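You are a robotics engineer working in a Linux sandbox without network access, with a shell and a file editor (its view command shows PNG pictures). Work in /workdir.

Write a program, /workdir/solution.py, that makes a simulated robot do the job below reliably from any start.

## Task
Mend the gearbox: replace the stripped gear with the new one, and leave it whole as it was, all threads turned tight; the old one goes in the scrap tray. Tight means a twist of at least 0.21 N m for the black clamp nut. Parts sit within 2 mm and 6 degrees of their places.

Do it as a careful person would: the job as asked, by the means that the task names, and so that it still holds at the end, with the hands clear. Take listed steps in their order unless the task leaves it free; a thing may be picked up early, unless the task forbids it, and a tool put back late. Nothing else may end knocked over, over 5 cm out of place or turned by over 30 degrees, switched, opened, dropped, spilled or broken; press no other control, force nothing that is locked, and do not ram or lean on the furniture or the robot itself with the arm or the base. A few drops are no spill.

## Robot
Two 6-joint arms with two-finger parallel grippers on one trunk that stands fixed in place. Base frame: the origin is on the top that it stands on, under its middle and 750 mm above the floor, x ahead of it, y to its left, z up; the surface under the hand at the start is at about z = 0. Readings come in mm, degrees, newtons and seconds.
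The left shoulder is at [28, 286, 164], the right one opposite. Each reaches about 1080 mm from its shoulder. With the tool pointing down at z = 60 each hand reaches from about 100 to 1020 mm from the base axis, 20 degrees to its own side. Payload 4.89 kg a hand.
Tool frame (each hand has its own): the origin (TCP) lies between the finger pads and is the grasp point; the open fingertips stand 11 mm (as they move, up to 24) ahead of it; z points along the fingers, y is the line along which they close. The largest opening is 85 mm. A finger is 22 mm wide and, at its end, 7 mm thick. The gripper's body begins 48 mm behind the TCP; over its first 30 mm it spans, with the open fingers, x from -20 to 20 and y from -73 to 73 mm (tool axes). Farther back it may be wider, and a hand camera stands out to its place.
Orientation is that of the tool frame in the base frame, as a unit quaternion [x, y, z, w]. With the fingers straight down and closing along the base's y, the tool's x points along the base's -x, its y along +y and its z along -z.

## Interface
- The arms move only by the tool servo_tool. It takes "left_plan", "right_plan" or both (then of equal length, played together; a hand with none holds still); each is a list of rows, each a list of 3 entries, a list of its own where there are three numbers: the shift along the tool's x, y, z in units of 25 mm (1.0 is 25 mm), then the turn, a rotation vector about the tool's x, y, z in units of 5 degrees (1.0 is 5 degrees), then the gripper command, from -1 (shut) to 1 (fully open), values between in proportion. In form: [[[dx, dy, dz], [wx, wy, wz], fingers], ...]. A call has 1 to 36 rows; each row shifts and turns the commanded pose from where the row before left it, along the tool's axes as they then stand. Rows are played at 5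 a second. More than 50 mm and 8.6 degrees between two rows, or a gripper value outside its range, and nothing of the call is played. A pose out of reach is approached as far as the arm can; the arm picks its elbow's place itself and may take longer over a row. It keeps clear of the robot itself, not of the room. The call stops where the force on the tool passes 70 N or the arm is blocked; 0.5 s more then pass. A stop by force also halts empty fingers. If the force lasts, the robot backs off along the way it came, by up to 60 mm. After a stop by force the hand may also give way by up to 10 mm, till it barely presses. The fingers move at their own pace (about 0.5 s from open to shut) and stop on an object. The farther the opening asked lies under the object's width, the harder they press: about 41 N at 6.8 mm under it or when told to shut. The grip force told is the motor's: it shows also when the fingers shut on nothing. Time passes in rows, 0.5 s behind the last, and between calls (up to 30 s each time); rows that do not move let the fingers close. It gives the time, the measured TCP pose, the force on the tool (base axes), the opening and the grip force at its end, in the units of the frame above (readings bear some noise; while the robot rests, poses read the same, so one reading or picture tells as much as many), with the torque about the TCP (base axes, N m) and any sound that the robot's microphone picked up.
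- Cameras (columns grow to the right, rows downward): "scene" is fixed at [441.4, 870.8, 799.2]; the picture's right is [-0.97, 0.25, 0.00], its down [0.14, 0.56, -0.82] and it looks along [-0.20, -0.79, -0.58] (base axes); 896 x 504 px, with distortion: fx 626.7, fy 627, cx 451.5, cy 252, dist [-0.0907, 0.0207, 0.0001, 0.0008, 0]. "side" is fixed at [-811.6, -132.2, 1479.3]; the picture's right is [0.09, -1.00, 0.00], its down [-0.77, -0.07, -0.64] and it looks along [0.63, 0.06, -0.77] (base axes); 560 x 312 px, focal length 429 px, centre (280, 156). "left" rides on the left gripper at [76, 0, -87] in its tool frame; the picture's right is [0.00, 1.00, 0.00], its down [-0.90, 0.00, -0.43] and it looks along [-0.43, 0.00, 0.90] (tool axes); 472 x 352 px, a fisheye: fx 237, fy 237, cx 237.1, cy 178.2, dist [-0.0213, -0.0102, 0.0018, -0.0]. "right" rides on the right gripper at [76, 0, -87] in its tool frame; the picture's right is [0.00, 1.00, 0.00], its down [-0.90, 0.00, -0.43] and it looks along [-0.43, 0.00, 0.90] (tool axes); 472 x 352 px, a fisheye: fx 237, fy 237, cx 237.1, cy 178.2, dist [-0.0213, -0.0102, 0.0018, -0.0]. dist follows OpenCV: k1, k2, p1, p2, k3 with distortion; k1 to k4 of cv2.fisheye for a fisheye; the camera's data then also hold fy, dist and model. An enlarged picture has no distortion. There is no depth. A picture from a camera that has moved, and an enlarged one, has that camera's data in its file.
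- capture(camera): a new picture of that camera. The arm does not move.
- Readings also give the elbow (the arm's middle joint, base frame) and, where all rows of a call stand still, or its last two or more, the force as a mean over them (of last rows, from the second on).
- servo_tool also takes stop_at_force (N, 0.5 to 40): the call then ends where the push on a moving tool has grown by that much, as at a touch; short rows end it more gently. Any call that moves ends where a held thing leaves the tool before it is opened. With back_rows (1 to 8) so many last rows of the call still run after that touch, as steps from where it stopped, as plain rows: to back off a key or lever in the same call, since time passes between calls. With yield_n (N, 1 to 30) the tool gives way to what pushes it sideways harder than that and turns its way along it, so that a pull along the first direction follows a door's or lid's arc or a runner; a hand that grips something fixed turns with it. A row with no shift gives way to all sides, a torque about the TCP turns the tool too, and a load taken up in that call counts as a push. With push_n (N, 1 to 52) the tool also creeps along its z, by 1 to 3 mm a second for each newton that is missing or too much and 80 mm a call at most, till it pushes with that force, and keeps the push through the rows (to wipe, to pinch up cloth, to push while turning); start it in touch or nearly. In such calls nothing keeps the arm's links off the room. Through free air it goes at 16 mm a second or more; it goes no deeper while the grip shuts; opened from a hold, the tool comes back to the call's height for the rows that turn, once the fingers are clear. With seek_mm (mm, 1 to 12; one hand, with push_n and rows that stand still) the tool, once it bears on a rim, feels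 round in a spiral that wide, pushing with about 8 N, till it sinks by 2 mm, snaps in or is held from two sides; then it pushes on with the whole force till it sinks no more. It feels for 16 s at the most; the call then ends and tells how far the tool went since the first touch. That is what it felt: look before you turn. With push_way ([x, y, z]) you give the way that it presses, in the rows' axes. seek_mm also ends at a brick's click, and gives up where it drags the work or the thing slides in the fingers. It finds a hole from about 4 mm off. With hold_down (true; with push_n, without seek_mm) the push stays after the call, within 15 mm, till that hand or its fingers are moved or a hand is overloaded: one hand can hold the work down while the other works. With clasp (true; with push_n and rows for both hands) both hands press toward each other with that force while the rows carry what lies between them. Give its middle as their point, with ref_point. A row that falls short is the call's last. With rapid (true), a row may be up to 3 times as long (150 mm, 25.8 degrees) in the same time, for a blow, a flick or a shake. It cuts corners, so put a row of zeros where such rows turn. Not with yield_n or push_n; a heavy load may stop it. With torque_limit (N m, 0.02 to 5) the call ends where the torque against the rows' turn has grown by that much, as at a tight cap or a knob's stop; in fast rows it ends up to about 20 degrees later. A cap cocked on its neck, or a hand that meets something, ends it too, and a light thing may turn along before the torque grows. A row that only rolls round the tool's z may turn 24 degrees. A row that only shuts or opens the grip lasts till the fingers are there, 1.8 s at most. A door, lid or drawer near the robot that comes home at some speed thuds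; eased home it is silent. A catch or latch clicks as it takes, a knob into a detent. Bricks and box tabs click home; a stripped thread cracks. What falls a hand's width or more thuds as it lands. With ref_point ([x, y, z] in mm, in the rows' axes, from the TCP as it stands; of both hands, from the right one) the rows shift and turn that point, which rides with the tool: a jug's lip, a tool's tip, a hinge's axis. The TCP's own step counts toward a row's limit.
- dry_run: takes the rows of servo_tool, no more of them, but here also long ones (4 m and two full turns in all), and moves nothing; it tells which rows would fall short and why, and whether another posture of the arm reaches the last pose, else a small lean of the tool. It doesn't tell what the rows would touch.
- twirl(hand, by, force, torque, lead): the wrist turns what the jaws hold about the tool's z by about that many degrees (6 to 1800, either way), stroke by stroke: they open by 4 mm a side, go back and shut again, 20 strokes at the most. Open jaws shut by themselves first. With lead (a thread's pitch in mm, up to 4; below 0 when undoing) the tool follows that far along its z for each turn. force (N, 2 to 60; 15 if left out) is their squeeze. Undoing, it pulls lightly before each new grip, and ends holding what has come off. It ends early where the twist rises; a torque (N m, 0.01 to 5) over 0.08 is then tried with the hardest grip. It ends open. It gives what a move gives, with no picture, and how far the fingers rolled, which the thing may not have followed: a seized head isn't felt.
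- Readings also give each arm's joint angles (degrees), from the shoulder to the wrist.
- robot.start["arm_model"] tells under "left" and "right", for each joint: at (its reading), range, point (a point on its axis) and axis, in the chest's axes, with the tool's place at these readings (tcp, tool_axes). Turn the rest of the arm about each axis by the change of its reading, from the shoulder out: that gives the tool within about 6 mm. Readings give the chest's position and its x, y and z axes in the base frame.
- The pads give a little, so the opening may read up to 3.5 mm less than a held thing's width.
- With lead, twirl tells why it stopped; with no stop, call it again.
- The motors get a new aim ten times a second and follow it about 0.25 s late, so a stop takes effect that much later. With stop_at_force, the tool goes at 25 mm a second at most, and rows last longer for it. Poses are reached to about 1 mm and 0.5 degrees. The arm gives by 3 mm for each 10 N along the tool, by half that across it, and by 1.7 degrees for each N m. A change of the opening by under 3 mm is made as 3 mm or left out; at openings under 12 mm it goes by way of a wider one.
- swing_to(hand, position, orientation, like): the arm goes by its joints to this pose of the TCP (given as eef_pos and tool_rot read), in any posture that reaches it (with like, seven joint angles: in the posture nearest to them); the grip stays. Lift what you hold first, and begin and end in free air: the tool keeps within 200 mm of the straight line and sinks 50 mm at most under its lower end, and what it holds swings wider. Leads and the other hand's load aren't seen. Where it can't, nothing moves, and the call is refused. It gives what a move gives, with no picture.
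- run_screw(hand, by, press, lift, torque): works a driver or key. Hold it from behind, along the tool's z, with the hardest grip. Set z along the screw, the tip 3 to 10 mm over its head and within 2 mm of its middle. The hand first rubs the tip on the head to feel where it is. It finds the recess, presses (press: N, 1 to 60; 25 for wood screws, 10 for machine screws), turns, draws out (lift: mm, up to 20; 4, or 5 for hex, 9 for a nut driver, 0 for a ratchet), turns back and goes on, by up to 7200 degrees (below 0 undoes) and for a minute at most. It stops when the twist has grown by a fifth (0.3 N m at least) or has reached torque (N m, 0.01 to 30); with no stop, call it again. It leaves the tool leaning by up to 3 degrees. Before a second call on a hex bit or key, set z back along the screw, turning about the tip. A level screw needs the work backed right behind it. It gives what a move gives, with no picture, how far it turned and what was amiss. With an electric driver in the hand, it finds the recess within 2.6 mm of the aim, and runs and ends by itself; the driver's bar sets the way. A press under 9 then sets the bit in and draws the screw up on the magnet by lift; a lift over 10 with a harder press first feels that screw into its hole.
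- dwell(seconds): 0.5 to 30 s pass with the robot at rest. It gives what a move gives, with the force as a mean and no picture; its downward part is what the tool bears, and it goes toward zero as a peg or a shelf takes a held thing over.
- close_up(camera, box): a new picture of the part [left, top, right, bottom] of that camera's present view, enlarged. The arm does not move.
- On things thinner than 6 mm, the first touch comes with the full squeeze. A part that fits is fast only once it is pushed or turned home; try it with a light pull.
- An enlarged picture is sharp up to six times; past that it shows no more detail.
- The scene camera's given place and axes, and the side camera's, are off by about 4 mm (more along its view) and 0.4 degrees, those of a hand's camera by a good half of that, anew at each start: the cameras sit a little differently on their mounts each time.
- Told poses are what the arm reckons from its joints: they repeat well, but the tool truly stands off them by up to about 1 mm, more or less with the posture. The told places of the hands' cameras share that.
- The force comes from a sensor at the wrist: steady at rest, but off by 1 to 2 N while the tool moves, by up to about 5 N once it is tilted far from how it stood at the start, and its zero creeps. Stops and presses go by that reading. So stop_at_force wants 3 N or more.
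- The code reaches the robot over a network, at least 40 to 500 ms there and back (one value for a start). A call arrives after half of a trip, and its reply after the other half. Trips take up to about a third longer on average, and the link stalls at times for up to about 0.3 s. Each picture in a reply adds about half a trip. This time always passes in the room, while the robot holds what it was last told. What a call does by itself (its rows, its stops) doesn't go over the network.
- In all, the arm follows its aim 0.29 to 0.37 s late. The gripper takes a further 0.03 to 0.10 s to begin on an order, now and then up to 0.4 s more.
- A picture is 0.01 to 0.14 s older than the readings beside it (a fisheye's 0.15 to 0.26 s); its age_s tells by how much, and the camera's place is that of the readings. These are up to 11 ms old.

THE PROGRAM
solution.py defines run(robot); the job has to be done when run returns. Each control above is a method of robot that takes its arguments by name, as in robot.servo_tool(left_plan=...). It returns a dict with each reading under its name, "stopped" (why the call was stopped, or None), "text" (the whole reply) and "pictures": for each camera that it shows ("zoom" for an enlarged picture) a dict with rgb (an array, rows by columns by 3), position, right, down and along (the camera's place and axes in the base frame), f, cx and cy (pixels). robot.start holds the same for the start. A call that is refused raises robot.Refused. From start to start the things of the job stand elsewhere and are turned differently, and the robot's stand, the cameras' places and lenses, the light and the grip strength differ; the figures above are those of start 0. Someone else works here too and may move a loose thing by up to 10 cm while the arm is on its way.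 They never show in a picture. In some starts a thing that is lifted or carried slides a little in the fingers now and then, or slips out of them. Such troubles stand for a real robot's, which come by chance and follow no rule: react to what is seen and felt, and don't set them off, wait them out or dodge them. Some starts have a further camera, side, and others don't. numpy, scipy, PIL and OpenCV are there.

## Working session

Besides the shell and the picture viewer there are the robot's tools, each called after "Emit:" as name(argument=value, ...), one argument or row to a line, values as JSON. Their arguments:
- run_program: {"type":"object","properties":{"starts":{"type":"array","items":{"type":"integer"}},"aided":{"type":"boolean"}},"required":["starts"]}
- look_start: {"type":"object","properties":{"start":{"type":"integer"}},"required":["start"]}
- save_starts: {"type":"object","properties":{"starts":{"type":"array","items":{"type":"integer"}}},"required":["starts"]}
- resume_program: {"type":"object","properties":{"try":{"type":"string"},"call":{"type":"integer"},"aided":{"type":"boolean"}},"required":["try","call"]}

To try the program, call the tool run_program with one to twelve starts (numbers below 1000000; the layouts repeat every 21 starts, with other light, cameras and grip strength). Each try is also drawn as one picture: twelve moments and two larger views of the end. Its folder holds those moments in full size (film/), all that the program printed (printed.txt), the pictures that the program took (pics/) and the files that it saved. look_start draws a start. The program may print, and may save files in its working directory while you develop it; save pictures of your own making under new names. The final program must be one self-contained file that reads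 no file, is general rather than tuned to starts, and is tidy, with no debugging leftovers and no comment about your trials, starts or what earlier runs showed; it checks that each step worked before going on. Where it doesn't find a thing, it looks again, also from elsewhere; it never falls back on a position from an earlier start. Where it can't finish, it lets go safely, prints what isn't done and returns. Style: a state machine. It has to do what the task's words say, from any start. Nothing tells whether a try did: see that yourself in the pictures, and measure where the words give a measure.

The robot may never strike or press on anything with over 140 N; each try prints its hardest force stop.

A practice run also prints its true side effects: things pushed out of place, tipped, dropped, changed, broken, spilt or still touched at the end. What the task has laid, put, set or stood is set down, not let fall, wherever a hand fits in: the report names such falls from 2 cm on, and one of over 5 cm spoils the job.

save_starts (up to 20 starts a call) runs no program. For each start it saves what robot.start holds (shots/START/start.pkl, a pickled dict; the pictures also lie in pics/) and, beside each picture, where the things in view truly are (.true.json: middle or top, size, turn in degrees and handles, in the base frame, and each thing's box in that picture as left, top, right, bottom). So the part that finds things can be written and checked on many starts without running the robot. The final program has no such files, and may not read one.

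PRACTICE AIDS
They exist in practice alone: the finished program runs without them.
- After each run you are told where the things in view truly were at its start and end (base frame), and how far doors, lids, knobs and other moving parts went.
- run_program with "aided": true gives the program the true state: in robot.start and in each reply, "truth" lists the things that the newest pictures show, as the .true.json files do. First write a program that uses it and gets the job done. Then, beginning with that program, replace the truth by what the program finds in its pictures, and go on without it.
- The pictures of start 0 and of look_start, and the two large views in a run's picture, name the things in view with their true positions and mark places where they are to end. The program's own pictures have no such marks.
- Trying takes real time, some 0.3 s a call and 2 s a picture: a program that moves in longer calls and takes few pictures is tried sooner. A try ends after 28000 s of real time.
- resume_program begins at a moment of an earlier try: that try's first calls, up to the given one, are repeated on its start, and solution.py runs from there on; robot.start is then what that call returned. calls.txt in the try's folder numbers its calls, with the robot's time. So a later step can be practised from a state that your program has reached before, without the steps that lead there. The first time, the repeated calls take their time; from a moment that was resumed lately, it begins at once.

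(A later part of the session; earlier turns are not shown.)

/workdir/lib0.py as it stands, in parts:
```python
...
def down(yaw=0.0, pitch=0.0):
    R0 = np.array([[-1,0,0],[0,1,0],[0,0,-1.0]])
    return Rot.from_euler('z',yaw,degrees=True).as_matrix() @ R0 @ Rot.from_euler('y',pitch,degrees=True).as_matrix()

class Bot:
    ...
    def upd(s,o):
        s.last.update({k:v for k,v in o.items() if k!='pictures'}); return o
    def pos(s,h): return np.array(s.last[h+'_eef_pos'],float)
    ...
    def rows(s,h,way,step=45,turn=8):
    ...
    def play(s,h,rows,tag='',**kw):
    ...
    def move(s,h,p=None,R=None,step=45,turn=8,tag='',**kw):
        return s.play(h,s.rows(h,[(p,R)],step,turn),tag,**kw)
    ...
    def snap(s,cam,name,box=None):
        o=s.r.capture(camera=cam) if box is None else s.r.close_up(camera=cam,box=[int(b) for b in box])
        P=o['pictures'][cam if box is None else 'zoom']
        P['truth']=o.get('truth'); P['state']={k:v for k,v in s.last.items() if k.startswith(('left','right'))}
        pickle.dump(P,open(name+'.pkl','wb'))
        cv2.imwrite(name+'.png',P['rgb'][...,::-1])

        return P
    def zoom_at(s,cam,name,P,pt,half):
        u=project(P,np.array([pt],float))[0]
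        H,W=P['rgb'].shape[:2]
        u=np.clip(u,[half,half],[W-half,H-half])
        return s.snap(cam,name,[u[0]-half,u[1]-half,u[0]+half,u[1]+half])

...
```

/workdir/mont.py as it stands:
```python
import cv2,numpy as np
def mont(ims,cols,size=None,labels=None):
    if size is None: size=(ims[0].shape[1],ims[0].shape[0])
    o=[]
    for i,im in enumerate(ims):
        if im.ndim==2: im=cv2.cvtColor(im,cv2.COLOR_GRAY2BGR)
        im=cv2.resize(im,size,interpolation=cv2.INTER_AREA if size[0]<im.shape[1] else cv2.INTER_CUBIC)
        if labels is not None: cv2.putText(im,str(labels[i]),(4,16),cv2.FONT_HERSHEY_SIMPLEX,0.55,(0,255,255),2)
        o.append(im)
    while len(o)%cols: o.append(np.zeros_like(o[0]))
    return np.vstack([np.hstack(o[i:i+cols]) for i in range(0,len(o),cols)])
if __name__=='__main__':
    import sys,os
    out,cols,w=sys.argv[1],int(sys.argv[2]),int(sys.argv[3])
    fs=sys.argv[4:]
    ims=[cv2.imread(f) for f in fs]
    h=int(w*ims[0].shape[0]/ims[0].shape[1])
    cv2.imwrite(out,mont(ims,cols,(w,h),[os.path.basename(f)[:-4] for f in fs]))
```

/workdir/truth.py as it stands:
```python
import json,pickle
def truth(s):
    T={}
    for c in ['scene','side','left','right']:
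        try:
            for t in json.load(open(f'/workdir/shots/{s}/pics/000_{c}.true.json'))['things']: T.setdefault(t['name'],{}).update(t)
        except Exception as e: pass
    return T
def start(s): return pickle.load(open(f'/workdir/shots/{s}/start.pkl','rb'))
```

View /workdir/v/a.jpg

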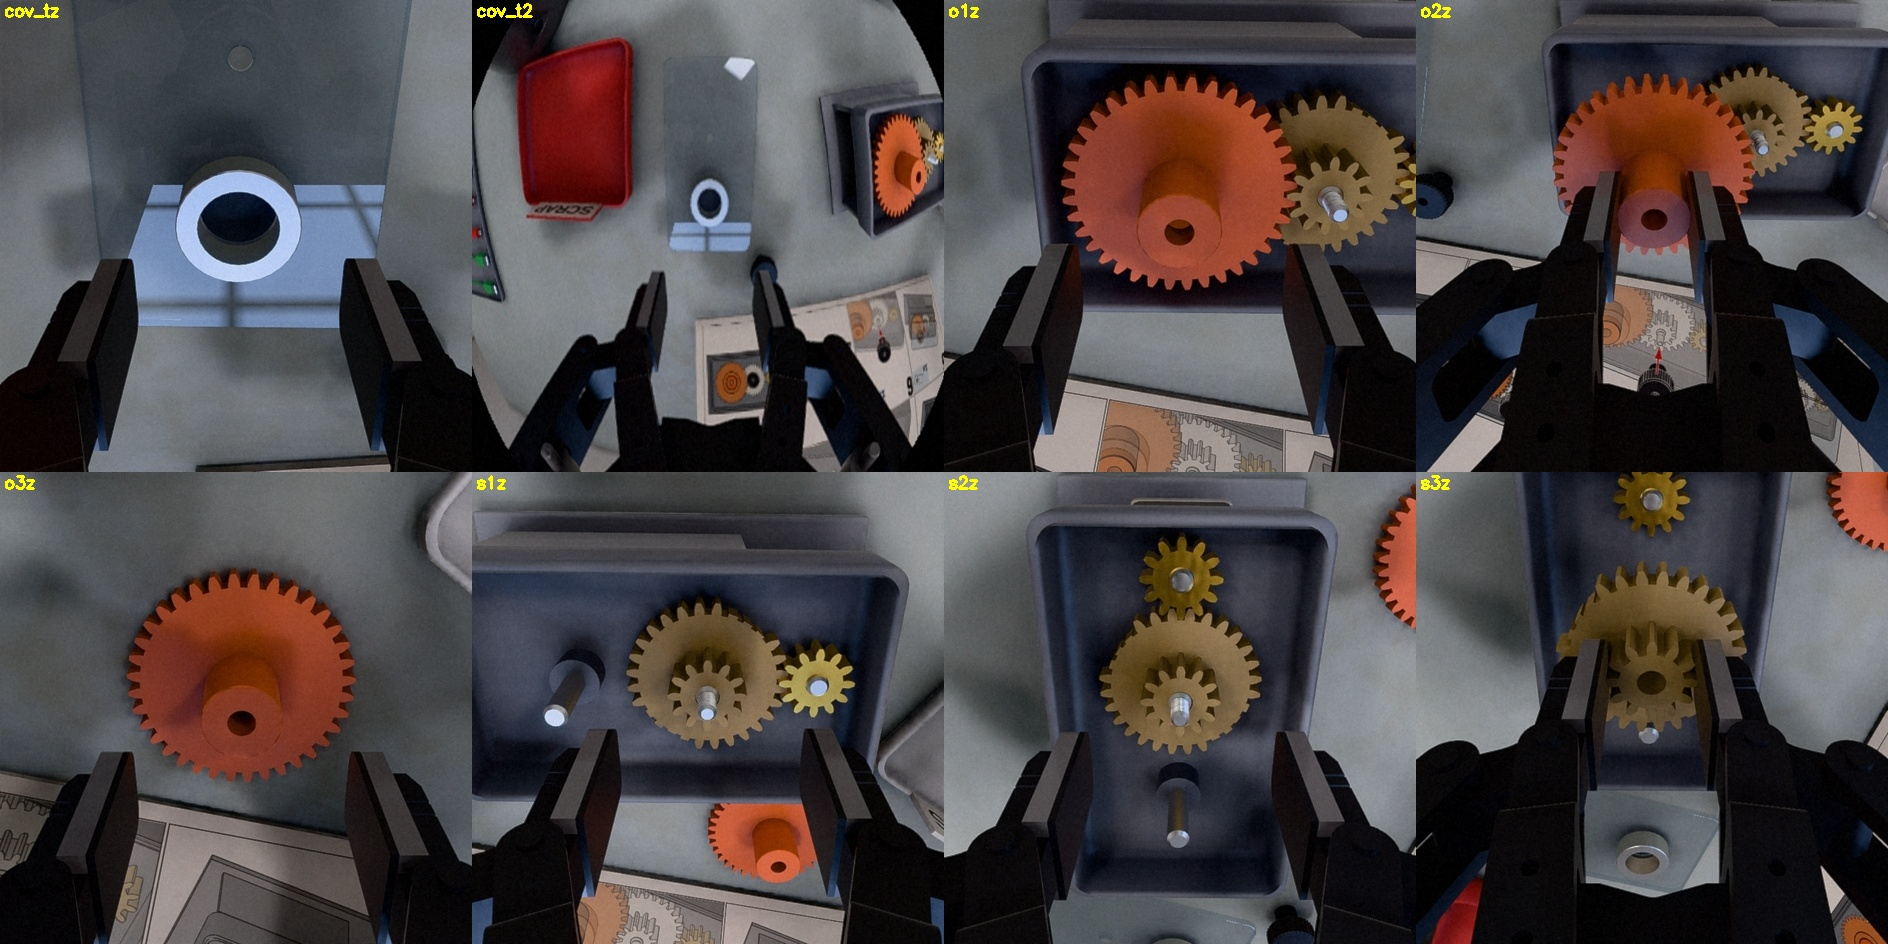

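```bash
cd /workdir; python3 -c "
from truth import *
import numpy as np
for s in range(21):
    T=truth(s); T2=truth(s+21) if s+21<40 else {}
    for k,v in T2.items(): T.setdefault(k,v)
    o=[]
    for n in ['black clamp nut','orange output gear','new gear','gears scrap']:
        p=np.array(T[n].get('centre',T[n].get('top')))[:2]
        o.append('%s L%4d R%4d'%(n[:8],np.linalg.norm(p-[60,420]),np.linalg.norm(p-[60,-420])))
    print(s,' | '.join(o), T.get('gearbox leaflet',{}).get('centre') if s==12 else '')
"
cat > e5.py <<'E'
def run(robot):
    b=Bot(robot)
    plans={}
    for h,y in (('left',250),('right',-250)):
        p=b.pos(h)
        plans[h]=b.rows(h,[([p[0],p[1],400],down(0)),([330,y,450],down(0))])
    for h in plans: b.play(h,plans[h],None)
    for h in plans: b.snap(h,'sv_'+h)
    b.snap('scene','sv_scene')
    if 'side' in robot.start['pictures']: b.snap('side','sv_side')
    def dry(h,way,full=False):
        o=robot.dry_run(**{h+'_plan':b.rows(h,way,step=2000,turn=170)})
        print(h,way[-1][0],{k:v for k,v in o.items() if k not in ('pictures','truth')} if full else o['text'].replace('\n',' | '))
    case=[t for t in robot.start['truth'] if t['name']=='gearbox case'][0]
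    if case['centre'][1]>400:
        dry('right',[([330,-100,300],down(0))],True)
        dry('right',[([400,0,200],down(60)),([216,435,150],down(80))],True)
        b.move('left',[330,600,450],down(60),tag=None)
        print(b.last['left_joint angles'])
        b.snap('scene','sc2')
        dry('right',[([400,0,200],down(60)),([216,435,150],down(80))])
        dry('right',[([400,0,200],down(60)),([210,482,150],down(80))])
        dry('right',[([400,0,200],down(60)),([210,482,150],down(80,-15))])
        b.move('left',[330,286,450],down(0),tag=None)
        for yaw in (0,90,-170):
            for u in (200,170,140,110):
                print(yaw,end=' ')
                dry('left',[([330,286,110],down(yaw)),([60+u,286,110],down(yaw))])
E
cat lib0.py e5.py > solution.py
```

```text
0 black cl L 420 R 433 | orange o L 467 R 392 | new gear L 246 R 693 | gears sc L 807 R 159 
1 black cl L 379 R 511 | orange o L 412 R 464 | new gear L 182 R 745 | gears sc L 734 R 211 
2 black cl L 409 R 477 | orange o L 457 R 440 | new gear L 236 R 671 | gears sc L 776 R 162 
3 black cl L 487 R 372 | orange o L 535 R 327 | new gear L 244 R 659 | gears sc L 806 R 145 
4 black cl L 402 R 464 | orange o L 441 R 445 | new gear L 265 R 751 | gears sc L 770 R 203 
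5 black cl L 463 R 420 | orange o L 504 R 371 | new gear L 288 R 618 | gears sc L 859 R 152 
6 black cl L 404 R 453 | orange o L 449 R 418 | new gear L 247 R 694 | gears sc L 728 R 201 
7 black cl L 569 R 306 | orange o L 609 R 290 | new gear L 277 R 630 | gears sc L 785 R 165 
8 black cl L 602 R 295 | orange o L 648 R 254 | new gear L 250 R 656 | gears sc L 822 R 190 
9 black cl L 414 R 439 | orange o L 461 R 392 | new gear L 269 R 629 | gears sc L 732 R 212 
10 black cl L 719 R 192 | orange o L 762 R 192 | new gear L 472 R 435 | gears sc L1036 R 232 
11 black cl L 572 R 272 | orange o L 593 R 268 | new gear L 273 R 622 | gears sc L 812 R 143 
12 black cl L 156 R 869 | orange o L 162 R 914 | new gear L 260 R 582 | gears sc L 321 R1160 None
13 black cl L 718 R 238 | orange o L 763 R 207 | new gear L 534 R 362 | gears sc L1062 R 270 
14 black cl L 396 R 477 | orange o L 443 R 441 | new gear L 201 R 725 | gears sc L 745 R 177 
15 black cl L 463 R 393 | orange o L 508 R 359 | new gear L 249 R 649 | gears sc L 726 R 221 
16 black cl L 374 R 507 | orange o L 422 R 469 | new gear L 183 R 757 | gears sc L 720 R 216 
17 black cl L 479 R 722 | orange o L 465 R 766 | new gear L 656 R 425 | gears sc L 333 R 891 
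18 black cl L 411 R 458 | orange o L 459 R 412 | new gear L 269 R 661 | gears sc L 739 R 212 
19 black cl L 426 R 460 | orange o L 464 R 413 | new gear L 240 R 665 | gears sc L 729 R 207 
20 black cl L 429 R 495 | orange o L 469 R 449 | new gear L 236 R 677 | gears sc L 726 R 196 
```

Emit:
run_program(
  starts=[12,10,17],
  aided=true,
)

```text
start 12: the program ran to its end; ended at 16 s after 26 calls; force stops 0; side effects: none; picture: runs/007_start12/film.png
truly, at the start (base frame, mm): gearbox case middle [214.0, 450.0, 45.0], turned 97.0 degrees; brass pinion middle [221.0, 395.0, 59.0], turned 97.0 degrees; new gear middle [93.0, 162.0, 14.0], turned 84.0 degrees; orange output gear middle [210.0, 482.0, 82.0], turned 97.0 degrees; clear gearbox cover middle [214.0, 450.0, 84.0], turned 97.0 degrees; black clamp nut middle [216.0, 435.0, 93.0], turned 97.0 degrees; stripped gear middle [216.0, 435.0, 64.0], turned 97.0 degrees; gears scrap top [88.0, 740.0, 4.0], turned 112.0 degrees
truly, at the end (base frame, mm): gearbox case middle [214.0, 450.0, 45.0], turned 97.0 degrees; brass pinion middle [221.0, 395.0, 59.0], turned 97.0 degrees; new gear middle [93.0, 162.0, 14.0], turned 84.0 degrees; orange output gear middle [210.0, 482.0, 82.0], turned 97.0 degrees; clear gearbox cover middle [214.0, 450.0, 84.0], turned 97.0 degrees; black clamp nut middle [216.0, 435.0, 93.0], turned 97.0 degrees; stripped gear middle [216.0, 435.0, 64.0], turned 97.0 degrees; gears scrap top [88.0, 740.0, 4.0], turned 112.0 degrees
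', 'right hand would fall short': 'row 2 (row 2: the arm would meet the other arm; short by 309.0 mm and 13.0 degrees; no clear posture reaches the last pose from here; it does with the tool turned by [15.0, -3.0, 0.0] degrees about the base axes)'}
[-58.3, -23.8, 0.0, 93.1, 69.3, 89.9, 2.1]
right [216, 435, 150] right hand would fall short: row 2 (row 2: the arm would meet the other arm; short by 217.0 mm and 9.0 degrees; no clear posture reaches the last pose from here)
right [210, 482, 150] right hand would fall short: row 2 (row 2: the arm would meet the other arm; short by 257.0 mm and 10.0 degrees; no clear posture reaches the last pose from here)
right [210, 482, 150] right hand would fall short: row 2 (row 2: the arm would meet the other arm; short by 256.0 mm and 12.0 degrees; no clear posture reaches the last pose from here)
0 left [260, 286, 110] every row is in reach
0 left [230, 286, 110] every row is in reach
0 left [200, 286, 110] left hand would fall short: row 2 (row 2: the arm would meet the robot's body; short by 30.0 mm and 0.0 degrees; no clear posture reaches the last pose from here; it does with the tool turned by [0.0, 15.0, 0.0] degrees about the base axes)
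0 left [170, 286, 110] left hand would fall short: row 2 (row 2: the arm would meet the robot's body; short by 59.0 mm and 0.0 degrees; no clear posture reaches the last pose from here; it does with the tool turned by [11.0, 11.0, 0.0] degrees about the base axes)
90 left [260, 286, 110] every row is in reach
90 left [230, 286, 110] every row is in reach
90 left [200, 286, 110] left hand would fall short: row 2 (row 2: the arm would meet the robot's body; short by 23.0 mm and 0.0 degrees; no clear posture reaches the last pose from here; it does with the tool turned by [11.0, 11.0, 0.0] degrees about the base axes)
90 left [170, 286, 110] left hand would fall short: row 2 (row 2: the arm would meet the robot's body; short by 54.0 mm and 0.0 degrees; no clear posture reaches the last pose from here; it does with the tool turned by [15.0, 0.0, 0.0] degrees about the base axes)
-170 left [260, 286, 110] every row is in reach
-170 left [230, 286, 110] every row is in reach
-170 left [200, 286, 110] every row is in reach
-170 left [170, 286, 110] left hand would fall short: row 2 (row 2: the arm would meet the robot's body; short by 29.0 mm and 0.0 degrees; no clear posture reaches the last pose from here; it does with the tool turned by [15.0, 3.0, 0.0] degrees about the base axes)

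start 10: the program ran to its end; ended at 5 s after 6 calls; force stops 0; side effects: none; picture: runs/007_start10/film.png
truly, at the start (base frame, mm): gearbox case middle [208.0, -298.0, 45.0], turned -54.0 degrees; brass pinion middle [174.0, -253.0, 59.0], turned -54.0 degrees; new gear middle [233.0, -20.0, 14.0], turned -93.0 degrees; orange output gear middle [227.0, -324.0, 82.0], turned -54.0 degrees; clear gearbox cover middle [208.0, -298.0, 84.0], turned -54.0 degrees; black clamp nut middle [198.0, -286.0, 93.0], turned -54.0 degrees; stripped gear middle [198.0, -286.0, 64.0], turned -54.0 degrees; gears scrap top [198.0, -607.0, 4.0], turned -110.0 degrees; gearbox leaflet middle [482.0, -312.0, 133.0], turned -72.0 degrees; spares tray middle [237.0, -21.0, 21.0], turned -93.0 degrees
truly, at the end (base frame, mm): gearbox case middle [208.0, -298.0, 45.0], turned -54.0 degrees; brass pinion middle [174.0, -253.0, 59.0], turned -54.0 degrees; new gear middle [233.0, -20.0, 14.0], turned -93.0 degrees; orange output gear middle [227.0, -324.0, 82.0], turned -54.0 degrees; clear gearbox cover middle [208.0, -298.0, 84.0], turned -54.0 degrees; black clamp nut middle [198.0, -286.0, 93.0], turned -54.0 degrees; stripped gear middle [198.0, -286.0, 64.0], turned -54.0 degrees; gears scrap top [198.0, -607.0, 4.0], turned -110.0 degrees; gearbox leaflet middle [482.0, -312.0, 133.0], turned -72.0 degrees; blue t-shirt middle [311.0, 272.0, 28.0], its own corners (two of the hem, then the upper outer ends) [[252.0, 220.0, 2.0], [290.0, 308.0, 1.0], [369.0, 208.0, 1.0], [327.0, 225.0, 37.0]], the middle of its top edge [335.0, 235.0, 29.0], 22% lying open

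start 17: the program ran to its end; ended at 5 s after 6 calls; force stops 0; side effects: none; picture: runs/007_start17/film.png
truly, at the start (base frame, mm): gearbox case middle [475.0, 190.0, 45.0], turned 79.0 degrees; brass pinion middle [465.0, 135.0, 59.0], turned 79.0 degrees; new gear middle [388.0, -149.0, 14.0], turned 88.0 degrees; orange output gear middle [481.0, 221.0, 82.0], turned 79.0 degrees; clear gearbox cover middle [475.0, 190.0, 84.0], turned 79.0 degrees; black clamp nut middle [472.0, 174.0, 93.0], turned 79.0 degrees; stripped gear middle [472.0, 174.0, 64.0], turned 79.0 degrees; gears scrap top [393.0, 407.0, 4.0], turned 62.0 degrees; scrap tray middle [393.0, 407.0, 26.0], turned 62.0 degrees; spares tray middle [384.0, -148.0, 21.0], turned 88.0 degrees; gearbox leaflet middle [181.0, 19.0, 133.0], turned 87.0 degrees; red plug middle [350.0, 648.0, 10.0], turned 0.0 degrees; red plug middle [306.0, 648.0, 10.0], turned 0.0 degrees; green plug middle [268.0, 647.0, 11.0], turned 0.0 degrees; blue plug middle [388.0, 649.0, 9.0], turned 0.0 degrees; blue plug middle [432.0, 649.0, 9.0], turned 0.0 degrees
truly, at the end (base frame, mm): gearbox case middle [475.0, 190.0, 45.0], turned 79.0 degrees; brass pinion middle [465.0, 135.0, 59.0], turned 79.0 degrees; new gear middle [388.0, -149.0, 14.0], turned 88.0 degrees; orange output gear middle [481.0, 221.0, 82.0], turned 79.0 degrees; clear gearbox cover middle [475.0, 190.0, 84.0], turned 79.0 degrees; black clamp nut middle [472.0, 174.0, 93.0], turned 79.0 degrees; stripped gear middle [472.0, 174.0, 64.0], turned 79.0 degrees; gears scrap top [393.0, 407.0, 4.0], turned 62.0 degrees
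```

```bash
cd /workdir/runs/; ls -l --time-style=full-iso 00[789]*/sv_left.png 00[789]*/printed.txt | cut -c30-; cut -c1-420 007*/printed.txt; python3 ../mont.py ../v/a.jpg 3 640 00[789]*/sv_left.png 00[789]*/sv_right.png
```

```text
 0 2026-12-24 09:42:35.059812461 +0000 007_start10/printed.txt
86 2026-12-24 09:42:41.875812155 +0000 007_start10/sv_left.png
93 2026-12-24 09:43:13.707810725 +0000 007_start12/printed.txt
44 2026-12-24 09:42:49.839811797 +0000 007_start12/sv_left.png
 0 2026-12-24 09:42:38.647812300 +0000 007_start17/printed.txt
80 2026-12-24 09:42:45.963811971 +0000 007_start17/sv_left.png
right [330, -100, 300] {'stopped': None, 'text': 'every row is in reach', 'every row is in reach': ''}
right [216, 435, 150] {'stopped': None, 'text': 'right hand would fall short: row 2 (row 2: the arm would meet the other arm; short by 309.0 mm and 13.0 degrees; no clear posture reaches the last pose from here; it does with the tool turned by [15.0, -3.0, 0.0] degrees about the base axes)', 'right hand would fall short': 'row 2 (row 2: the arm would meet the other arm; short by 309.0 mm and 13.0 degrees; no clear po
[-58.3, -23.8, 0.0, 93.1, 69.3, 89.9, 2.1]
right [216, 435, 150] right hand would fall short: row 2 (row 2: the arm would meet the other arm; short by 217.0 mm and 9.0 degrees; no clear posture reaches the last pose from here)
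right [210, 482, 150] right hand would fall short: row 2 (row 2: the arm would meet the other arm; short by 257.0 mm and 10.0 degrees; no clear posture reaches the last pose from here)
right [210, 482, 150] right hand would fall short: row 2 (row 2: the arm would meet the other arm; short by 256.0 mm and 12.0 degrees; no clear posture reaches the last pose from here)
0 left [260, 286, 110] every row is in reach
0 left [230, 286, 110] every row is in reach
0 left [200, 286, 110] left hand would fall short: row 2 (row 2: the arm would meet the robot's body; short by 30.0 mm and 0.0 degrees; no clear posture reaches the last pose from here; it does with the tool turned by [0.0, 15.0, 0.0] degrees about the base axes)
0 left [170, 286, 110] left hand would fall short: row 2 (row 2: the arm would meet the robot's body; short by 59.0 mm and 0.0 degrees; no clear posture reaches the last pose from here; it does with the tool turned by [11.0, 11.0, 0.0] degrees about the base axes)
90 left [260, 286, 110] every row is in reach
90 left [230, 286, 110] every row is in reach
90 left [200, 286, 110] left hand would fall short: row 2 (row 2: the arm would meet the robot's body; short by 23.0 mm and 0.0 degrees; no clear posture reaches the last pose from here; it does with the tool turned by [11.0, 11.0, 0.0] degrees about the base axes)
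90 left [170, 286, 110] left hand would fall short: row 2 (row 2: the arm would meet the robot's body; short by 54.0 mm and 0.0 degrees; no clear posture reaches the last pose from here; it does with the tool turned by [15.0, 0.0, 0.0] degrees about the base axes)
-170 left [260, 286, 110] every row is in reach
-170 left [230, 286, 110] every row is in reach
-170 left [200, 286, 110] every row is in reach
-170 left [170, 286, 110] left hand would fall short: row 2 (row 2: the arm would meet the robot's body; short by 29.0 mm and 0.0 degrees; no clear posture reaches the last pose from here; it does with the tool turned by [15.0, 3.0, 0.0] degrees about the base axes)
```

View /workdir/v/a.jpg

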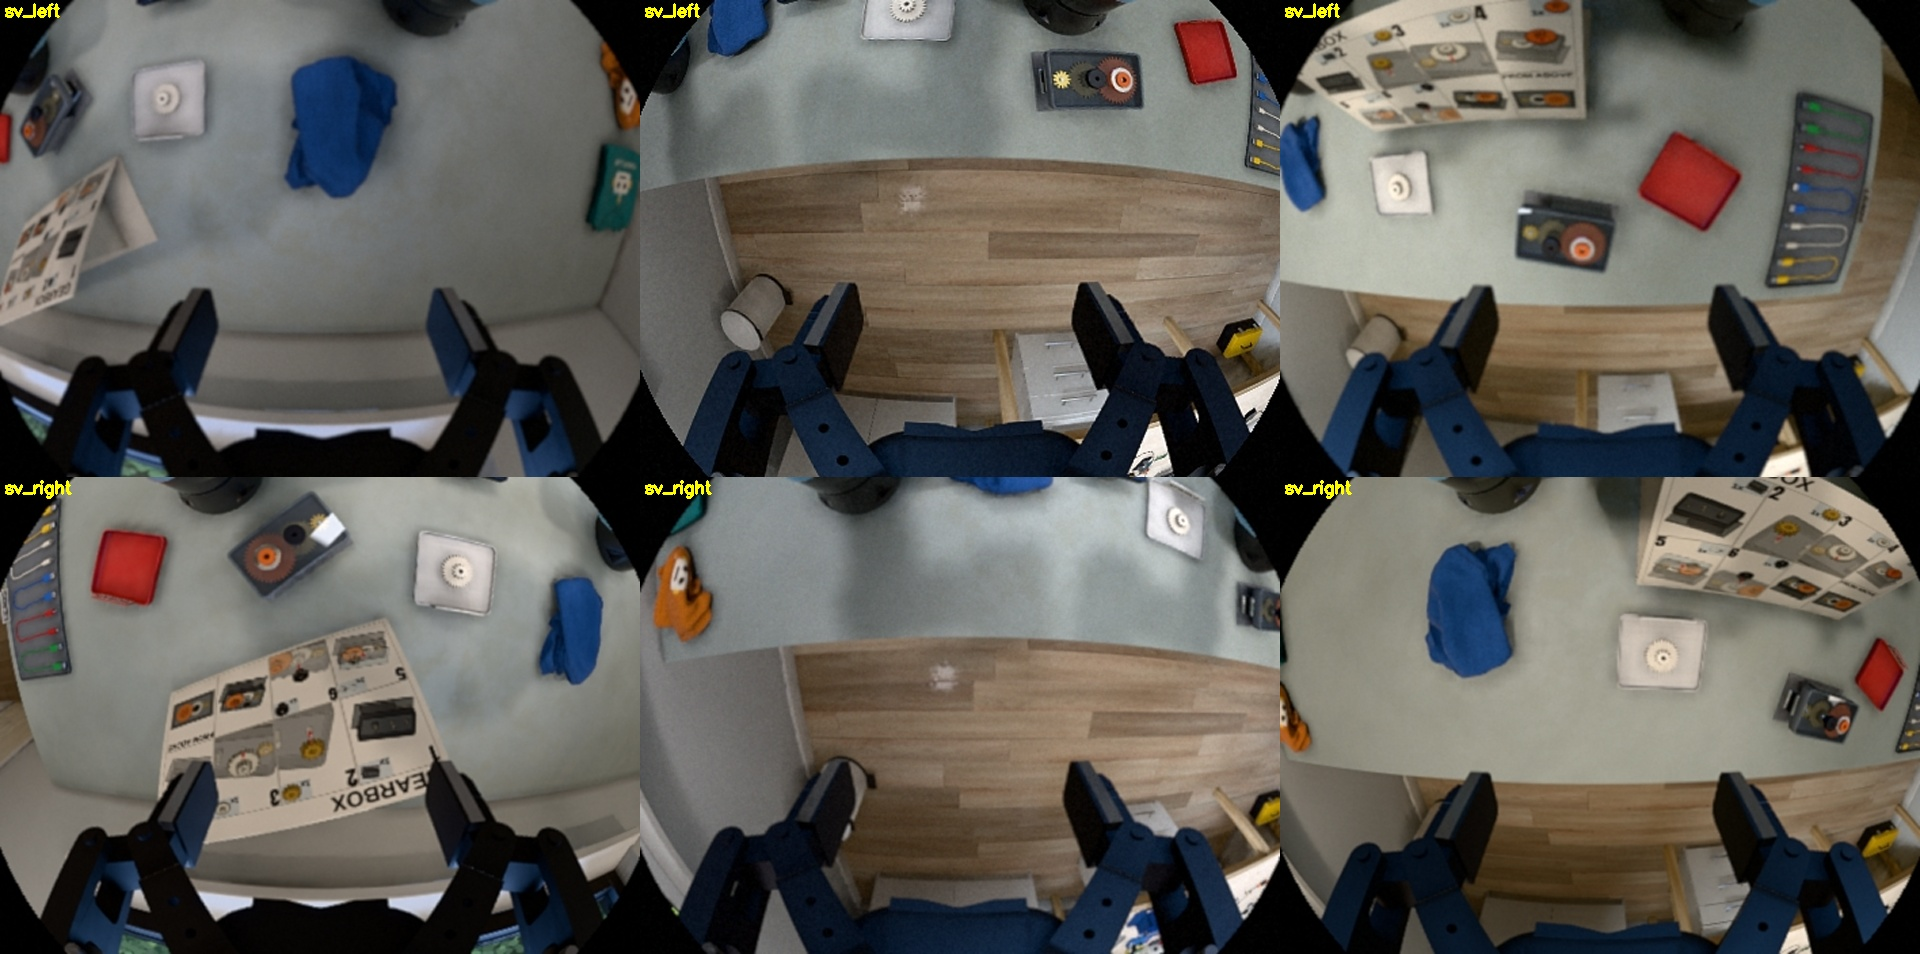

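```bash
cd /workdir; cat > e6.py <<'E'
def both(b,ways):
    pl={h:b.rows(h,w) for h,w in ways.items()}
    n=max(map(len,pl.values()))
    for h in pl:
        pl[h]+=[[[0,0,0],[0,0,0],b.grip[h]]]*(n-len(pl[h])); b.cmd[h]=(np.array(ways[h][-1][0],float),ways[h][-1][1])
    o=b.upd(b.r.servo_tool(**{h+'_plan':r for h,r in pl.items()}))
    if o['stopped']: print(o['stopped'])
def run(robot):
    b=Bot(robot)
    S={'left':1,'right':-1}
    both(b,{h:[([*b.pos(h)[:2],400],down(0)),([300,330*s,420],down(0,25))] for h,s in S.items()})
    pics={}
    for h in S: pics[h]=b.snap(h,'sv0_'+h)
    both(b,{h:[([300,150*s,420],down(0,25))] for h,s in S.items()})
    T={t['name']:t for t in robot.start['truth']}
    for h in S:
        pics[h]=b.snap(h,'sv1_'+h); T.update({t['name']:t for t in pics[h]['truth']})
    for n,k,half in (('gearbox case','case',55),('new gear','new',35)):
        c=T[n]['centre']; h='left' if c[1]>0 else 'right'
        b.zoom_at(h,'z_'+k,pics[h],c,half)
    c=T['gearbox case']['centre']
    if not PROBE: return
    rng=np.random.default_rng(int(c[0]*1000+c[1]+1000))
    b.grip={'left':rng.choice([-0.3,0.2]),'right':rng.choice([-0.3,0.2])}
    h=str(rng.choice(['left','right'])); s=S[h]; oth='left' if h=='right' else 'right'
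    both(b,{h:[([380,100*s,330],down(0))],oth:[([460,-286*s,600],down(0))]})
    out=[]
    for i in range(45):
        kind=i%3
        z=rng.uniform(30,200); pitch=rng.choice([0,0,-20,20])
        c=np.array([[0,0],[60,420*s],[60,-420*s]][kind],float)
        a=np.radians([rng.uniform(-20,70)*s,rng.uniform(-70,30)*s,rng.uniform(0,50)*s][kind])
        u=np.array([np.cos(a),np.sin(a)])
        p0,p1=c+u*[250,330,300][kind],c+u*[0,140,60][kind]
        yaw=rng.uniform(-150,150)-[50,0,60][kind]*s
        R=down(yaw,pitch)
        o=robot.dry_run(**{h+'_plan':b.rows(h,[([400,100*s,330],down(yaw/2)),([*p0,z],R),([*p1,z],R)],step=2000,turn=170)})
        out.append(dict(h=h,kind=kind,p0=[*p0,z],p1=[*p1,z],R=R,yaw=yaw,pitch=pitch,text=o['text'],state=dict(b.last,pictures=None,truth=None)))
    pickle.dump(out,open('probes.pkl','wb'))
E
(cat lib0.py; echo PROBE=True; cat e6.py) > solution.py
```

```text
(no output)
```

Emit:
run_program(
  starts=[0,1,4,7,10,11,12,13,15,17],
  aided=true,
)

```text
start 0: the program ran to its end; ended at 30 s after 54 calls; force stops 0; side effects: none; picture: runs/008_start0/film.png
truly, at the start (base frame, mm): gearbox case middle [142.0, -8.0, 45.0], turned -72.0 degrees; brass pinion middle [125.0, 45.0, 59.0], turned -72.0 degrees; new gear middle [238.0, 250.0, 14.0], turned -83.0 degrees; orange output gear middle [152.0, -38.0, 82.0], turned -72.0 degrees; clear gearbox cover middle [142.0, -8.0, 84.0], turned -72.0 degrees; black clamp nut middle [137.0, 7.0, 93.0], turned -72.0 degrees; stripped gear middle [137.0, 7.0, 64.0], turned -72.0 degrees; gears scrap top [212.0, -373.0, 4.0], turned -73.0 degrees; gearbox leaflet middle [468.0, -90.0, 133.0], turned -99.0 degrees; spares tray middle [242.0, 251.0,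 21.0], turned -83.0 degrees
truly, at the end (base frame, mm): gearbox case middle [142.0, -8.0, 45.0], turned -72.0 degrees; brass pinion middle [125.0, 45.0, 59.0], turned -72.0 degrees; new gear middle [238.0, 250.0, 14.0], turned -83.0 degrees; orange output gear middle [152.0, -38.0, 82.0], turned -72.0 degrees; clear gearbox cover middle [142.0, -8.0, 84.0], turned -72.0 degrees; black clamp nut middle [137.0, 7.0, 93.0], turned -72.0 degrees; stripped gear middle [137.0, 7.0, 64.0], turned -72.0 degrees; gears scrap top [212.0, -373.0, 4.0], turned -73.0 degrees; gearbox leaflet middle [468.0, -90.0, 133.0], turned -99.0 degrees

start 1: the program ran to its end; ended at 18 s after 54 calls; force stops 0; side effects: none; picture: runs/008_start1/film.png
truly, at the start (base frame, mm): gearbox case middle [199.0, 56.0, 45.0], turned -116.0 degrees; brass pinion middle [224.0, 106.0, 59.0], turned -116.0 degrees; new gear middle [206.0, 311.0, 14.0], turned -89.0 degrees; orange output gear middle [185.0, 27.0, 82.0], turned -116.0 degrees; clear gearbox cover middle [199.0, 56.0, 84.0], turned -116.0 degrees; black clamp nut middle [206.0, 70.0, 93.0], turned -116.0 degrees; stripped gear middle [206.0, 70.0, 64.0], turned -116.0 degrees; gears scrap top [230.0, -295.0, 4.0], turned -64.0 degrees; gearbox leaflet middle [435.0, 66.0, 133.0], turned -91.0 degrees; blue t-shirt middle [311.0, 572.0, 28.0], its own corners (two of the hem, then the upper outer ends) [[252.0, 520.0, 2.0], [290.0, 608.0, 1.0], [369.0, 508.0, 1.0], [327.0, 525.0, 37.0]], the middle of its top edge [335.0, 535.0, 29.0], 22% lying open
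truly, at the end (base frame, mm): gearbox case middle [199.0, 56.0, 45.0], turned -116.0 degrees; brass pinion middle [224.0, 106.0, 59.0], turned -116.0 degrees; new gear middle [206.0, 311.0, 14.0], turned -89.0 degrees; orange output gear middle [185.0, 27.0, 82.0], turned -116.0 degrees; clear gearbox cover middle [199.0, 56.0, 84.0], turned -116.0 degrees; black clamp nut middle [206.0, 70.0, 93.0], turned -116.0 degrees; stripped gear middle [206.0, 70.0, 64.0], turned -116.0 degrees; gears scrap top [230.0, -295.0, 4.0], turned -64.0 degrees; gearbox leaflet middle [435.0, 66.0, 133.0], turned -91.0 degrees; scrap tray middle [230.0, -295.0, 26.0], turned -64.0 degrees

start 4: the program ran to its end; ended at 15 s after 54 calls; force stops 0; side effects: none; picture: runs/008_start4/film.png
truly, at the start (base frame, mm): gearbox case middle [178.0, 22.0, 45.0], turned -39.0 degrees; new gear middle [294.0, 294.0, 14.0], turned -85.0 degrees; orange output gear middle [203.0, 2.0, 82.0], turned -39.0 degrees; clear gearbox cover middle [178.0, 22.0, 84.0], turned -39.0 degrees; black clamp nut middle [166.0, 32.0, 93.0], turned -39.0 degrees; stripped gear middle [166.0, 32.0, 64.0], turned -39.0 degrees; gears scrap top [242.0, -329.0, 4.0], turned -65.0 degrees; gearbox leaflet middle [463.0, -37.0, 133.0], turned -89.0 degrees; spares tray middle [298.0, 294.0, 21.0], turned -85.0 degrees
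truly, at the end (base frame, mm): gearbox case middle [178.0, 22.0, 45.0], turned -39.0 degrees; brass pinion middle [135.0, 57.0, 59.0], turned -39.0 degrees; new gear middle [294.0, 294.0, 14.0], turned -85.0 degrees; orange output gear middle [203.0, 2.0, 82.0], turned -39.0 degrees; clear gearbox cover middle [178.0, 22.0, 84.0], turned -39.0 degrees; black clamp nut middle [166.0, 32.0, 93.0], turned -39.0 degrees; stripped gear middle [166.0, 32.0, 64.0], turned -39.0 degrees; gears scrap top [242.0, -329.0, 4.0], turned -65.0 degrees; gearbox leaflet middle [463.0, -37.0, 133.0], turned -89.0 degrees; scrap tray middle [242.0, -329.0, 26.0], turned -65.0 degrees

start 7: the program ran to its end; ended at 19 s after 54 calls; force stops 0; side effects: none; picture: runs/008_start7/film.png
truly, at the start (base frame, mm): gearbox case middle [188.0, -148.0, 45.0], turned -47.0 degrees; brass pinion middle [149.0, -107.0, 59.0], turned -47.0 degrees; new gear middle [216.0, 191.0, 14.0], turned -106.0 degrees; orange output gear middle [210.0, -171.0, 82.0], turned -47.0 degrees; clear gearbox cover middle [188.0, -148.0, 84.0], turned -47.0 degrees; black clamp nut middle [177.0, -137.0, 93.0], turned -47.0 degrees; stripped gear middle [177.0, -137.0, 64.0], turned -47.0 degrees; gears scrap top [210.0, -351.0, 4.0], turned -78.0 degrees; gearbox leaflet middle [470.0, -79.0, 133.0], turned -104.0 degrees; green plug middle [376.0, -597.0, 11.0], turned -180.0 degrees; green lead middle [354.0, -699.0, 7.0]; green plug middle [332.0, -597.0, 11.0], turned 180.0 degrees; red plug middle [294.0, -598.0, 10.0], turned 180.0 degrees; red lead middle [272.0, -699.0, 7.0]; red plug middle [250.0, -598.0, 10.0], turned -180.0 degrees; blue plug middle [212.0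, -599.0, 9.0], turned -180.0 degrees
truly, at the end (base frame, mm): gearbox case middle [188.0, -148.0, 45.0], turned -47.0 degrees; brass pinion middle [149.0, -107.0, 59.0], turned -47.0 degrees; new gear middle [216.0, 191.0, 14.0], turned -106.0 degrees; orange output gear middle [210.0, -171.0, 82.0], turned -47.0 degrees; clear gearbox cover middle [188.0, -148.0, 84.0], turned -47.0 degrees; black clamp nut middle [177.0, -137.0, 93.0], turned -47.0 degrees; stripped gear middle [177.0, -137.0, 64.0], turned -47.0 degrees; gears scrap top [210.0, -351.0, 4.0], turned -78.0 degrees; gearbox leaflet middle [470.0, -79.0, 133.0], turned -104.0 degrees; scrap tray middle [210.0, -351.0, 26.0], turned -78.0 degrees

start 10: the program ran to its end; ended at 13 s after 54 calls; force stops 0; side effects: none; picture: runs/008_start10/film.png
truly, at the start (base frame, mm): gearbox case middle [208.0, -298.0, 45.0], turned -54.0 degrees; brass pinion middle [174.0, -253.0, 59.0], turned -54.0 degrees; new gear middle [233.0, -20.0, 14.0], turned -93.0 degrees; orange output gear middle [227.0, -324.0, 82.0], turned -54.0 degrees; clear gearbox cover middle [208.0, -298.0, 84.0], turned -54.0 degrees; black clamp nut middle [198.0, -286.0, 93.0], turned -54.0 degrees; stripped gear middle [198.0, -286.0, 64.0], turned -54.0 degrees; gears scrap top [198.0, -607.0, 4.0], turned -110.0 degrees; gearbox leaflet middle [482.0, -312.0, 133.0], turned -72.0 degrees; spares tray middle [237.0, -21.0, 21.0], turned -93.0 degrees
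truly, at the end (base frame, mm): gearbox case middle [208.0, -298.0, 45.0], turned -54.0 degrees; brass pinion middle [174.0, -253.0, 59.0], turned -54.0 degrees; new gear middle [233.0, -20.0, 14.0], turned -93.0 degrees; orange output gear middle [227.0, -324.0, 82.0], turned -54.0 degrees; clear gearbox cover middle [208.0, -298.0, 84.0], turned -54.0 degrees; black clamp nut middle [198.0, -286.0, 93.0], turned -54.0 degrees; stripped gear middle [198.0, -286.0, 64.0], turned -54.0 degrees; gears scrap top [198.0, -607.0, 4.0], turned -110.0 degrees; gearbox leaflet middle [482.0, -312.0, 133.0], turned -72.0 degrees; spares tray middle [237.0, -21.0, 21.0], turned -93.0 degrees

start 11: the program ran to its end; ended at 18 s after 54 calls; force stops 0; side effects: none; picture: runs/008_start11/film.png
truly, at the start (base frame, mm): gearbox case middle [119.0, -156.0, 45.0], turned -19.0 degrees; brass pinion middle [66.0, -138.0, 59.0], turned -19.0 degrees; new gear middle [201.0, 186.0, 14.0], turned -99.0 degrees; orange output gear middle [149.0, -167.0, 82.0], turned -19.0 degrees; clear gearbox cover middle [119.0, -156.0, 84.0], turned -19.0 degrees; black clamp nut middle [104.0, -151.0, 93.0], turned -19.0 degrees; stripped gear middle [104.0, -151.0, 64.0], turned -19.0 degrees; gears scrap top [198.0, -381.0, 4.0], turned -94.0 degrees; gearbox leaflet middle [427.0, -112.0, 133.0], turned -86.0 degrees; green plug middle [376.0, -596.0, 11.0], turned -180.0 degrees; green plug middle [332.0, -596.0, 11.0], turned 180.0 degrees; red plug middle [294.0, -598.0, 10.0], turned -180.0 degrees; green lead middle [354.0, -698.0, 7.0]; red plug middle [250.0, -598.0, 10.0], turned -180.0 degrees; blue plug middle [212.0, -598.0, 9.0], turned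 -180.0 degrees
truly, at the end (base frame, mm): gearbox case middle [119.0, -156.0, 45.0], turned -19.0 degrees; brass pinion middle [66.0, -138.0, 59.0], turned -19.0 degrees; new gear middle [201.0, 186.0, 14.0], turned -99.0 degrees; orange output gear middle [149.0, -167.0, 82.0], turned -19.0 degrees; clear gearbox cover middle [119.0, -156.0, 84.0], turned -19.0 degrees; black clamp nut middle [104.0, -151.0, 93.0], turned -19.0 degrees; stripped gear middle [104.0, -151.0, 64.0], turned -19.0 degrees; gears scrap top [198.0, -381.0, 4.0], turned -94.0 degrees; gearbox leaflet middle [427.0, -112.0, 133.0], turned -86.0 degrees; spares tray middle [205.0, 185.0, 21.0], turned -99.0 degrees

start 12: the program ran to its end; ended at 20 s after 54 calls; force stops 0; side effects: none; picture: runs/008_start12/film.png
truly, at the start (base frame, mm): gearbox case middle [214.0, 450.0, 45.0], turned 97.0 degrees; brass pinion middle [221.0, 395.0, 59.0], turned 97.0 degrees; new gear middle [93.0, 162.0, 14.0], turned 84.0 degrees; orange output gear middle [210.0, 482.0, 82.0], turned 97.0 degrees; clear gearbox cover middle [214.0, 450.0, 84.0], turned 97.0 degrees; black clamp nut middle [216.0, 435.0, 93.0], turned 97.0 degrees; stripped gear middle [216.0, 435.0, 64.0], turned 97.0 degrees; gears scrap top [88.0, 740.0, 4.0], turned 112.0 degrees
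truly, at the end (base frame, mm): gearbox case middle [214.0, 450.0, 45.0], turned 97.0 degrees; brass pinion middle [221.0, 395.0, 59.0], turned 97.0 degrees; new gear middle [93.0, 162.0, 14.0], turned 84.0 degrees; orange output gear middle [210.0, 482.0, 82.0], turned 97.0 degrees; clear gearbox cover middle [214.0, 450.0, 84.0], turned 97.0 degrees; black clamp nut middle [216.0, 435.0, 93.0], turned 97.0 degrees; stripped gear middle [216.0, 435.0, 64.0], turned 97.0 degrees; gears scrap top [88.0, 740.0, 4.0], turned 112.0 degrees; spares tray middle [89.0, 162.0, 21.0], turned 84.0 degrees

start 13: the program ran to its end; ended at 15 s after 54 calls; force stops 0; side effects: none; picture: runs/008_start13/film.png
truly, at the start (base frame, mm): gearbox case middle [246.0, -289.0, 45.0], turned -97.0 degrees; brass pinion middle [253.0, -233.0, 59.0], turned -97.0 degrees; new gear middle [214.0, -92.0, 14.0], turned -86.0 degrees; orange output gear middle [242.0, -321.0, 82.0], turned -97.0 degrees; clear gearbox cover middle [246.0, -289.0, 84.0], turned -97.0 degrees; black clamp nut middle [248.0, -273.0, 93.0], turned -97.0 degrees; stripped gear middle [248.0, -273.0, 64.0], turned -97.0 degrees; gears scrap top [231.0, -629.0, 4.0], turned -113.0 degrees; gearbox leaflet middle [470.0, -330.0, 133.0], turned -97.0 degrees; spares tray middle [218.0, -92.0, 21.0], turned -86.0 degrees; scrap tray middle [231.0, -629.0, 26.0], turned -113.0 degrees
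truly, at the end (base frame, mm): gearbox case middle [246.0, -289.0, 45.0], turned -97.0 degrees; brass pinion middle [253.0, -233.0, 59.0], turned -97.0 degrees; new gear middle [214.0, -92.0, 14.0], turned -86.0 degrees; orange output gear middle [242.0, -321.0, 82.0], turned -97.0 degrees; clear gearbox cover middle [246.0, -289.0, 84.0], turned -97.0 degrees; black clamp nut middle [248.0, -273.0, 93.0], turned -97.0 degrees; stripped gear middle [248.0, -273.0, 64.0], turned -97.0 degrees; gears scrap top [231.0, -629.0, 4.0], turned -113.0 degrees; gearbox leaflet middle [470.0, -330.0, 133.0], turned -97.0 degrees; spares tray middle [218.0, -92.0, 21.0], turned -86.0 degrees

start 15: the program ran to its end; ended at 9 s after 54 calls; force stops 0; side effects: none; picture: runs/008_start15/film.png
truly, at the start (base frame, mm): gearbox case middle [153.0, -49.0, 45.0], turned -60.0 degrees; brass pinion middle [124.0, -1.0, 59.0], turned -60.0 degrees; new gear middle [201.0, 214.0, 14.0], turned -76.0 degrees; orange output gear middle [169.0, -77.0, 82.0], turned -60.0 degrees; clear gearbox cover middle [153.0, -49.0, 84.0], turned -60.0 degrees; black clamp nut middle [145.0, -36.0, 93.0], turned -60.0 degrees; stripped gear middle [145.0, -36.0, 64.0], turned -60.0 degrees; gears scrap top [236.0, -285.0, 4.0], turned -69.0 degrees; gearbox leaflet middle [414.0, 90.0, 133.0], turned -91.0 degrees; scrap tray middle [236.0, -285.0, 26.0], turned -69.0 degrees
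truly, at the end (base frame, mm): gearbox case middle [153.0, -49.0, 45.0], turned -60.0 degrees; brass pinion middle [124.0, -1.0, 59.0], turned -60.0 degrees; new gear middle [201.0, 214.0, 14.0], turned -76.0 degrees; orange output gear middle [169.0, -77.0, 82.0], turned -60.0 degrees; clear gearbox cover middle [153.0, -49.0, 84.0], turned -60.0 degrees; black clamp nut middle [145.0, -36.0, 93.0], turned -60.0 degrees; stripped gear middle [145.0, -36.0, 64.0], turned -60.0 degrees; gears scrap top [236.0, -285.0, 4.0], turned -69.0 degrees; gearbox leaflet middle [414.0, 90.0, 133.0], turned -91.0 degrees; spares tray middle [205.0, 215.0, 21.0], turned -76.0 degrees

start 17: the program ran to its end; ended at 9 s after 54 calls; force stops 0; side effects: none; picture: runs/008_start17/film.png
truly, at the start (base frame, mm): gearbox case middle [475.0, 190.0, 45.0], turned 79.0 degrees; brass pinion middle [465.0, 135.0, 59.0], turned 79.0 degrees; new gear middle [388.0, -149.0, 14.0], turned 88.0 degrees; orange output gear middle [481.0, 221.0, 82.0], turned 79.0 degrees; clear gearbox cover middle [475.0, 190.0, 84.0], turned 79.0 degrees; black clamp nut middle [472.0, 174.0, 93.0], turned 79.0 degrees; stripped gear middle [472.0, 174.0, 64.0], turned 79.0 degrees; gears scrap top [393.0, 407.0, 4.0], turned 62.0 degrees; scrap tray middle [393.0, 407.0, 26.0], turned 62.0 degrees; spares tray middle [384.0, -148.0, 21.0], turned 88.0 degrees; gearbox leaflet middle [181.0, 19.0, 133.0], turned 87.0 degrees; red plug middle [350.0, 648.0, 10.0], turned 0.0 degrees; red plug middle [306.0, 648.0, 10.0], turned 0.0 degrees; green plug middle [268.0, 647.0, 11.0], turned 0.0 degrees; blue plug middle [388.0, 649.0, 9.0], turned 0.0 degrees; blue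 plug middle [432.0, 649.0, 9.0], turned 0.0 degrees
truly, at the end (base frame, mm): gearbox case middle [475.0, 190.0, 45.0], turned 79.0 degrees; brass pinion middle [465.0, 135.0, 59.0], turned 79.0 degrees; new gear middle [388.0, -149.0, 14.0], turned 88.0 degrees; orange output gear middle [481.0, 221.0, 82.0], turned 79.0 degrees; clear gearbox cover middle [475.0, 190.0, 84.0], turned 79.0 degrees; black clamp nut middle [472.0, 174.0, 93.0], turned 79.0 degrees; stripped gear middle [472.0, 174.0, 64.0], turned 79.0 degrees; gears scrap top [393.0, 407.0, 4.0], turned 62.0 degrees; spares tray middle [384.0, -148.0, 21.0], turned 88.0 degrees; gearbox leaflet middle [181.0, 19.0, 133.0], turned 87.0 degrees
```

```bash
cd /workdir/runs/; ls -l --time-style=full-iso 008*/sv0_left.png 008*/probes.pkl | cut -c43-52,68-
```

```text
 09:46:43. 008_start0/probes.pkl
 09:45:47. 008_start0/sv0_left.png
 09:45:45. 008_start1/probes.pkl
 09:45:02. 008_start1/sv0_left.png
 09:46:27. 008_start10/probes.pkl
 09:45:47. 008_start10/sv0_left.png
 09:46:32. 008_start11/probes.pkl
 09:45:47. 008_start11/sv0_left.png
 09:47:07. 008_start12/probes.pkl
 09:46:29. 008_start12/sv0_left.png
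 09:45:43. 008_start13/probes.pkl
 09:45:05. 008_start13/sv0_left.png
 09:46:25. 008_start15/probes.pkl
 09:45:50. 008_start15/sv0_left.png
 09:46:57. 008_start17/probes.pkl
 09:46:28. 008_start17/sv0_left.png
 09:45:44. 008_start4/probes.pkl
 09:45:06. 008_start4/sv0_left.png
 09:45:47. 008_start7/probes.pkl
 09:45:03. 008_start7/sv0_left.png
```

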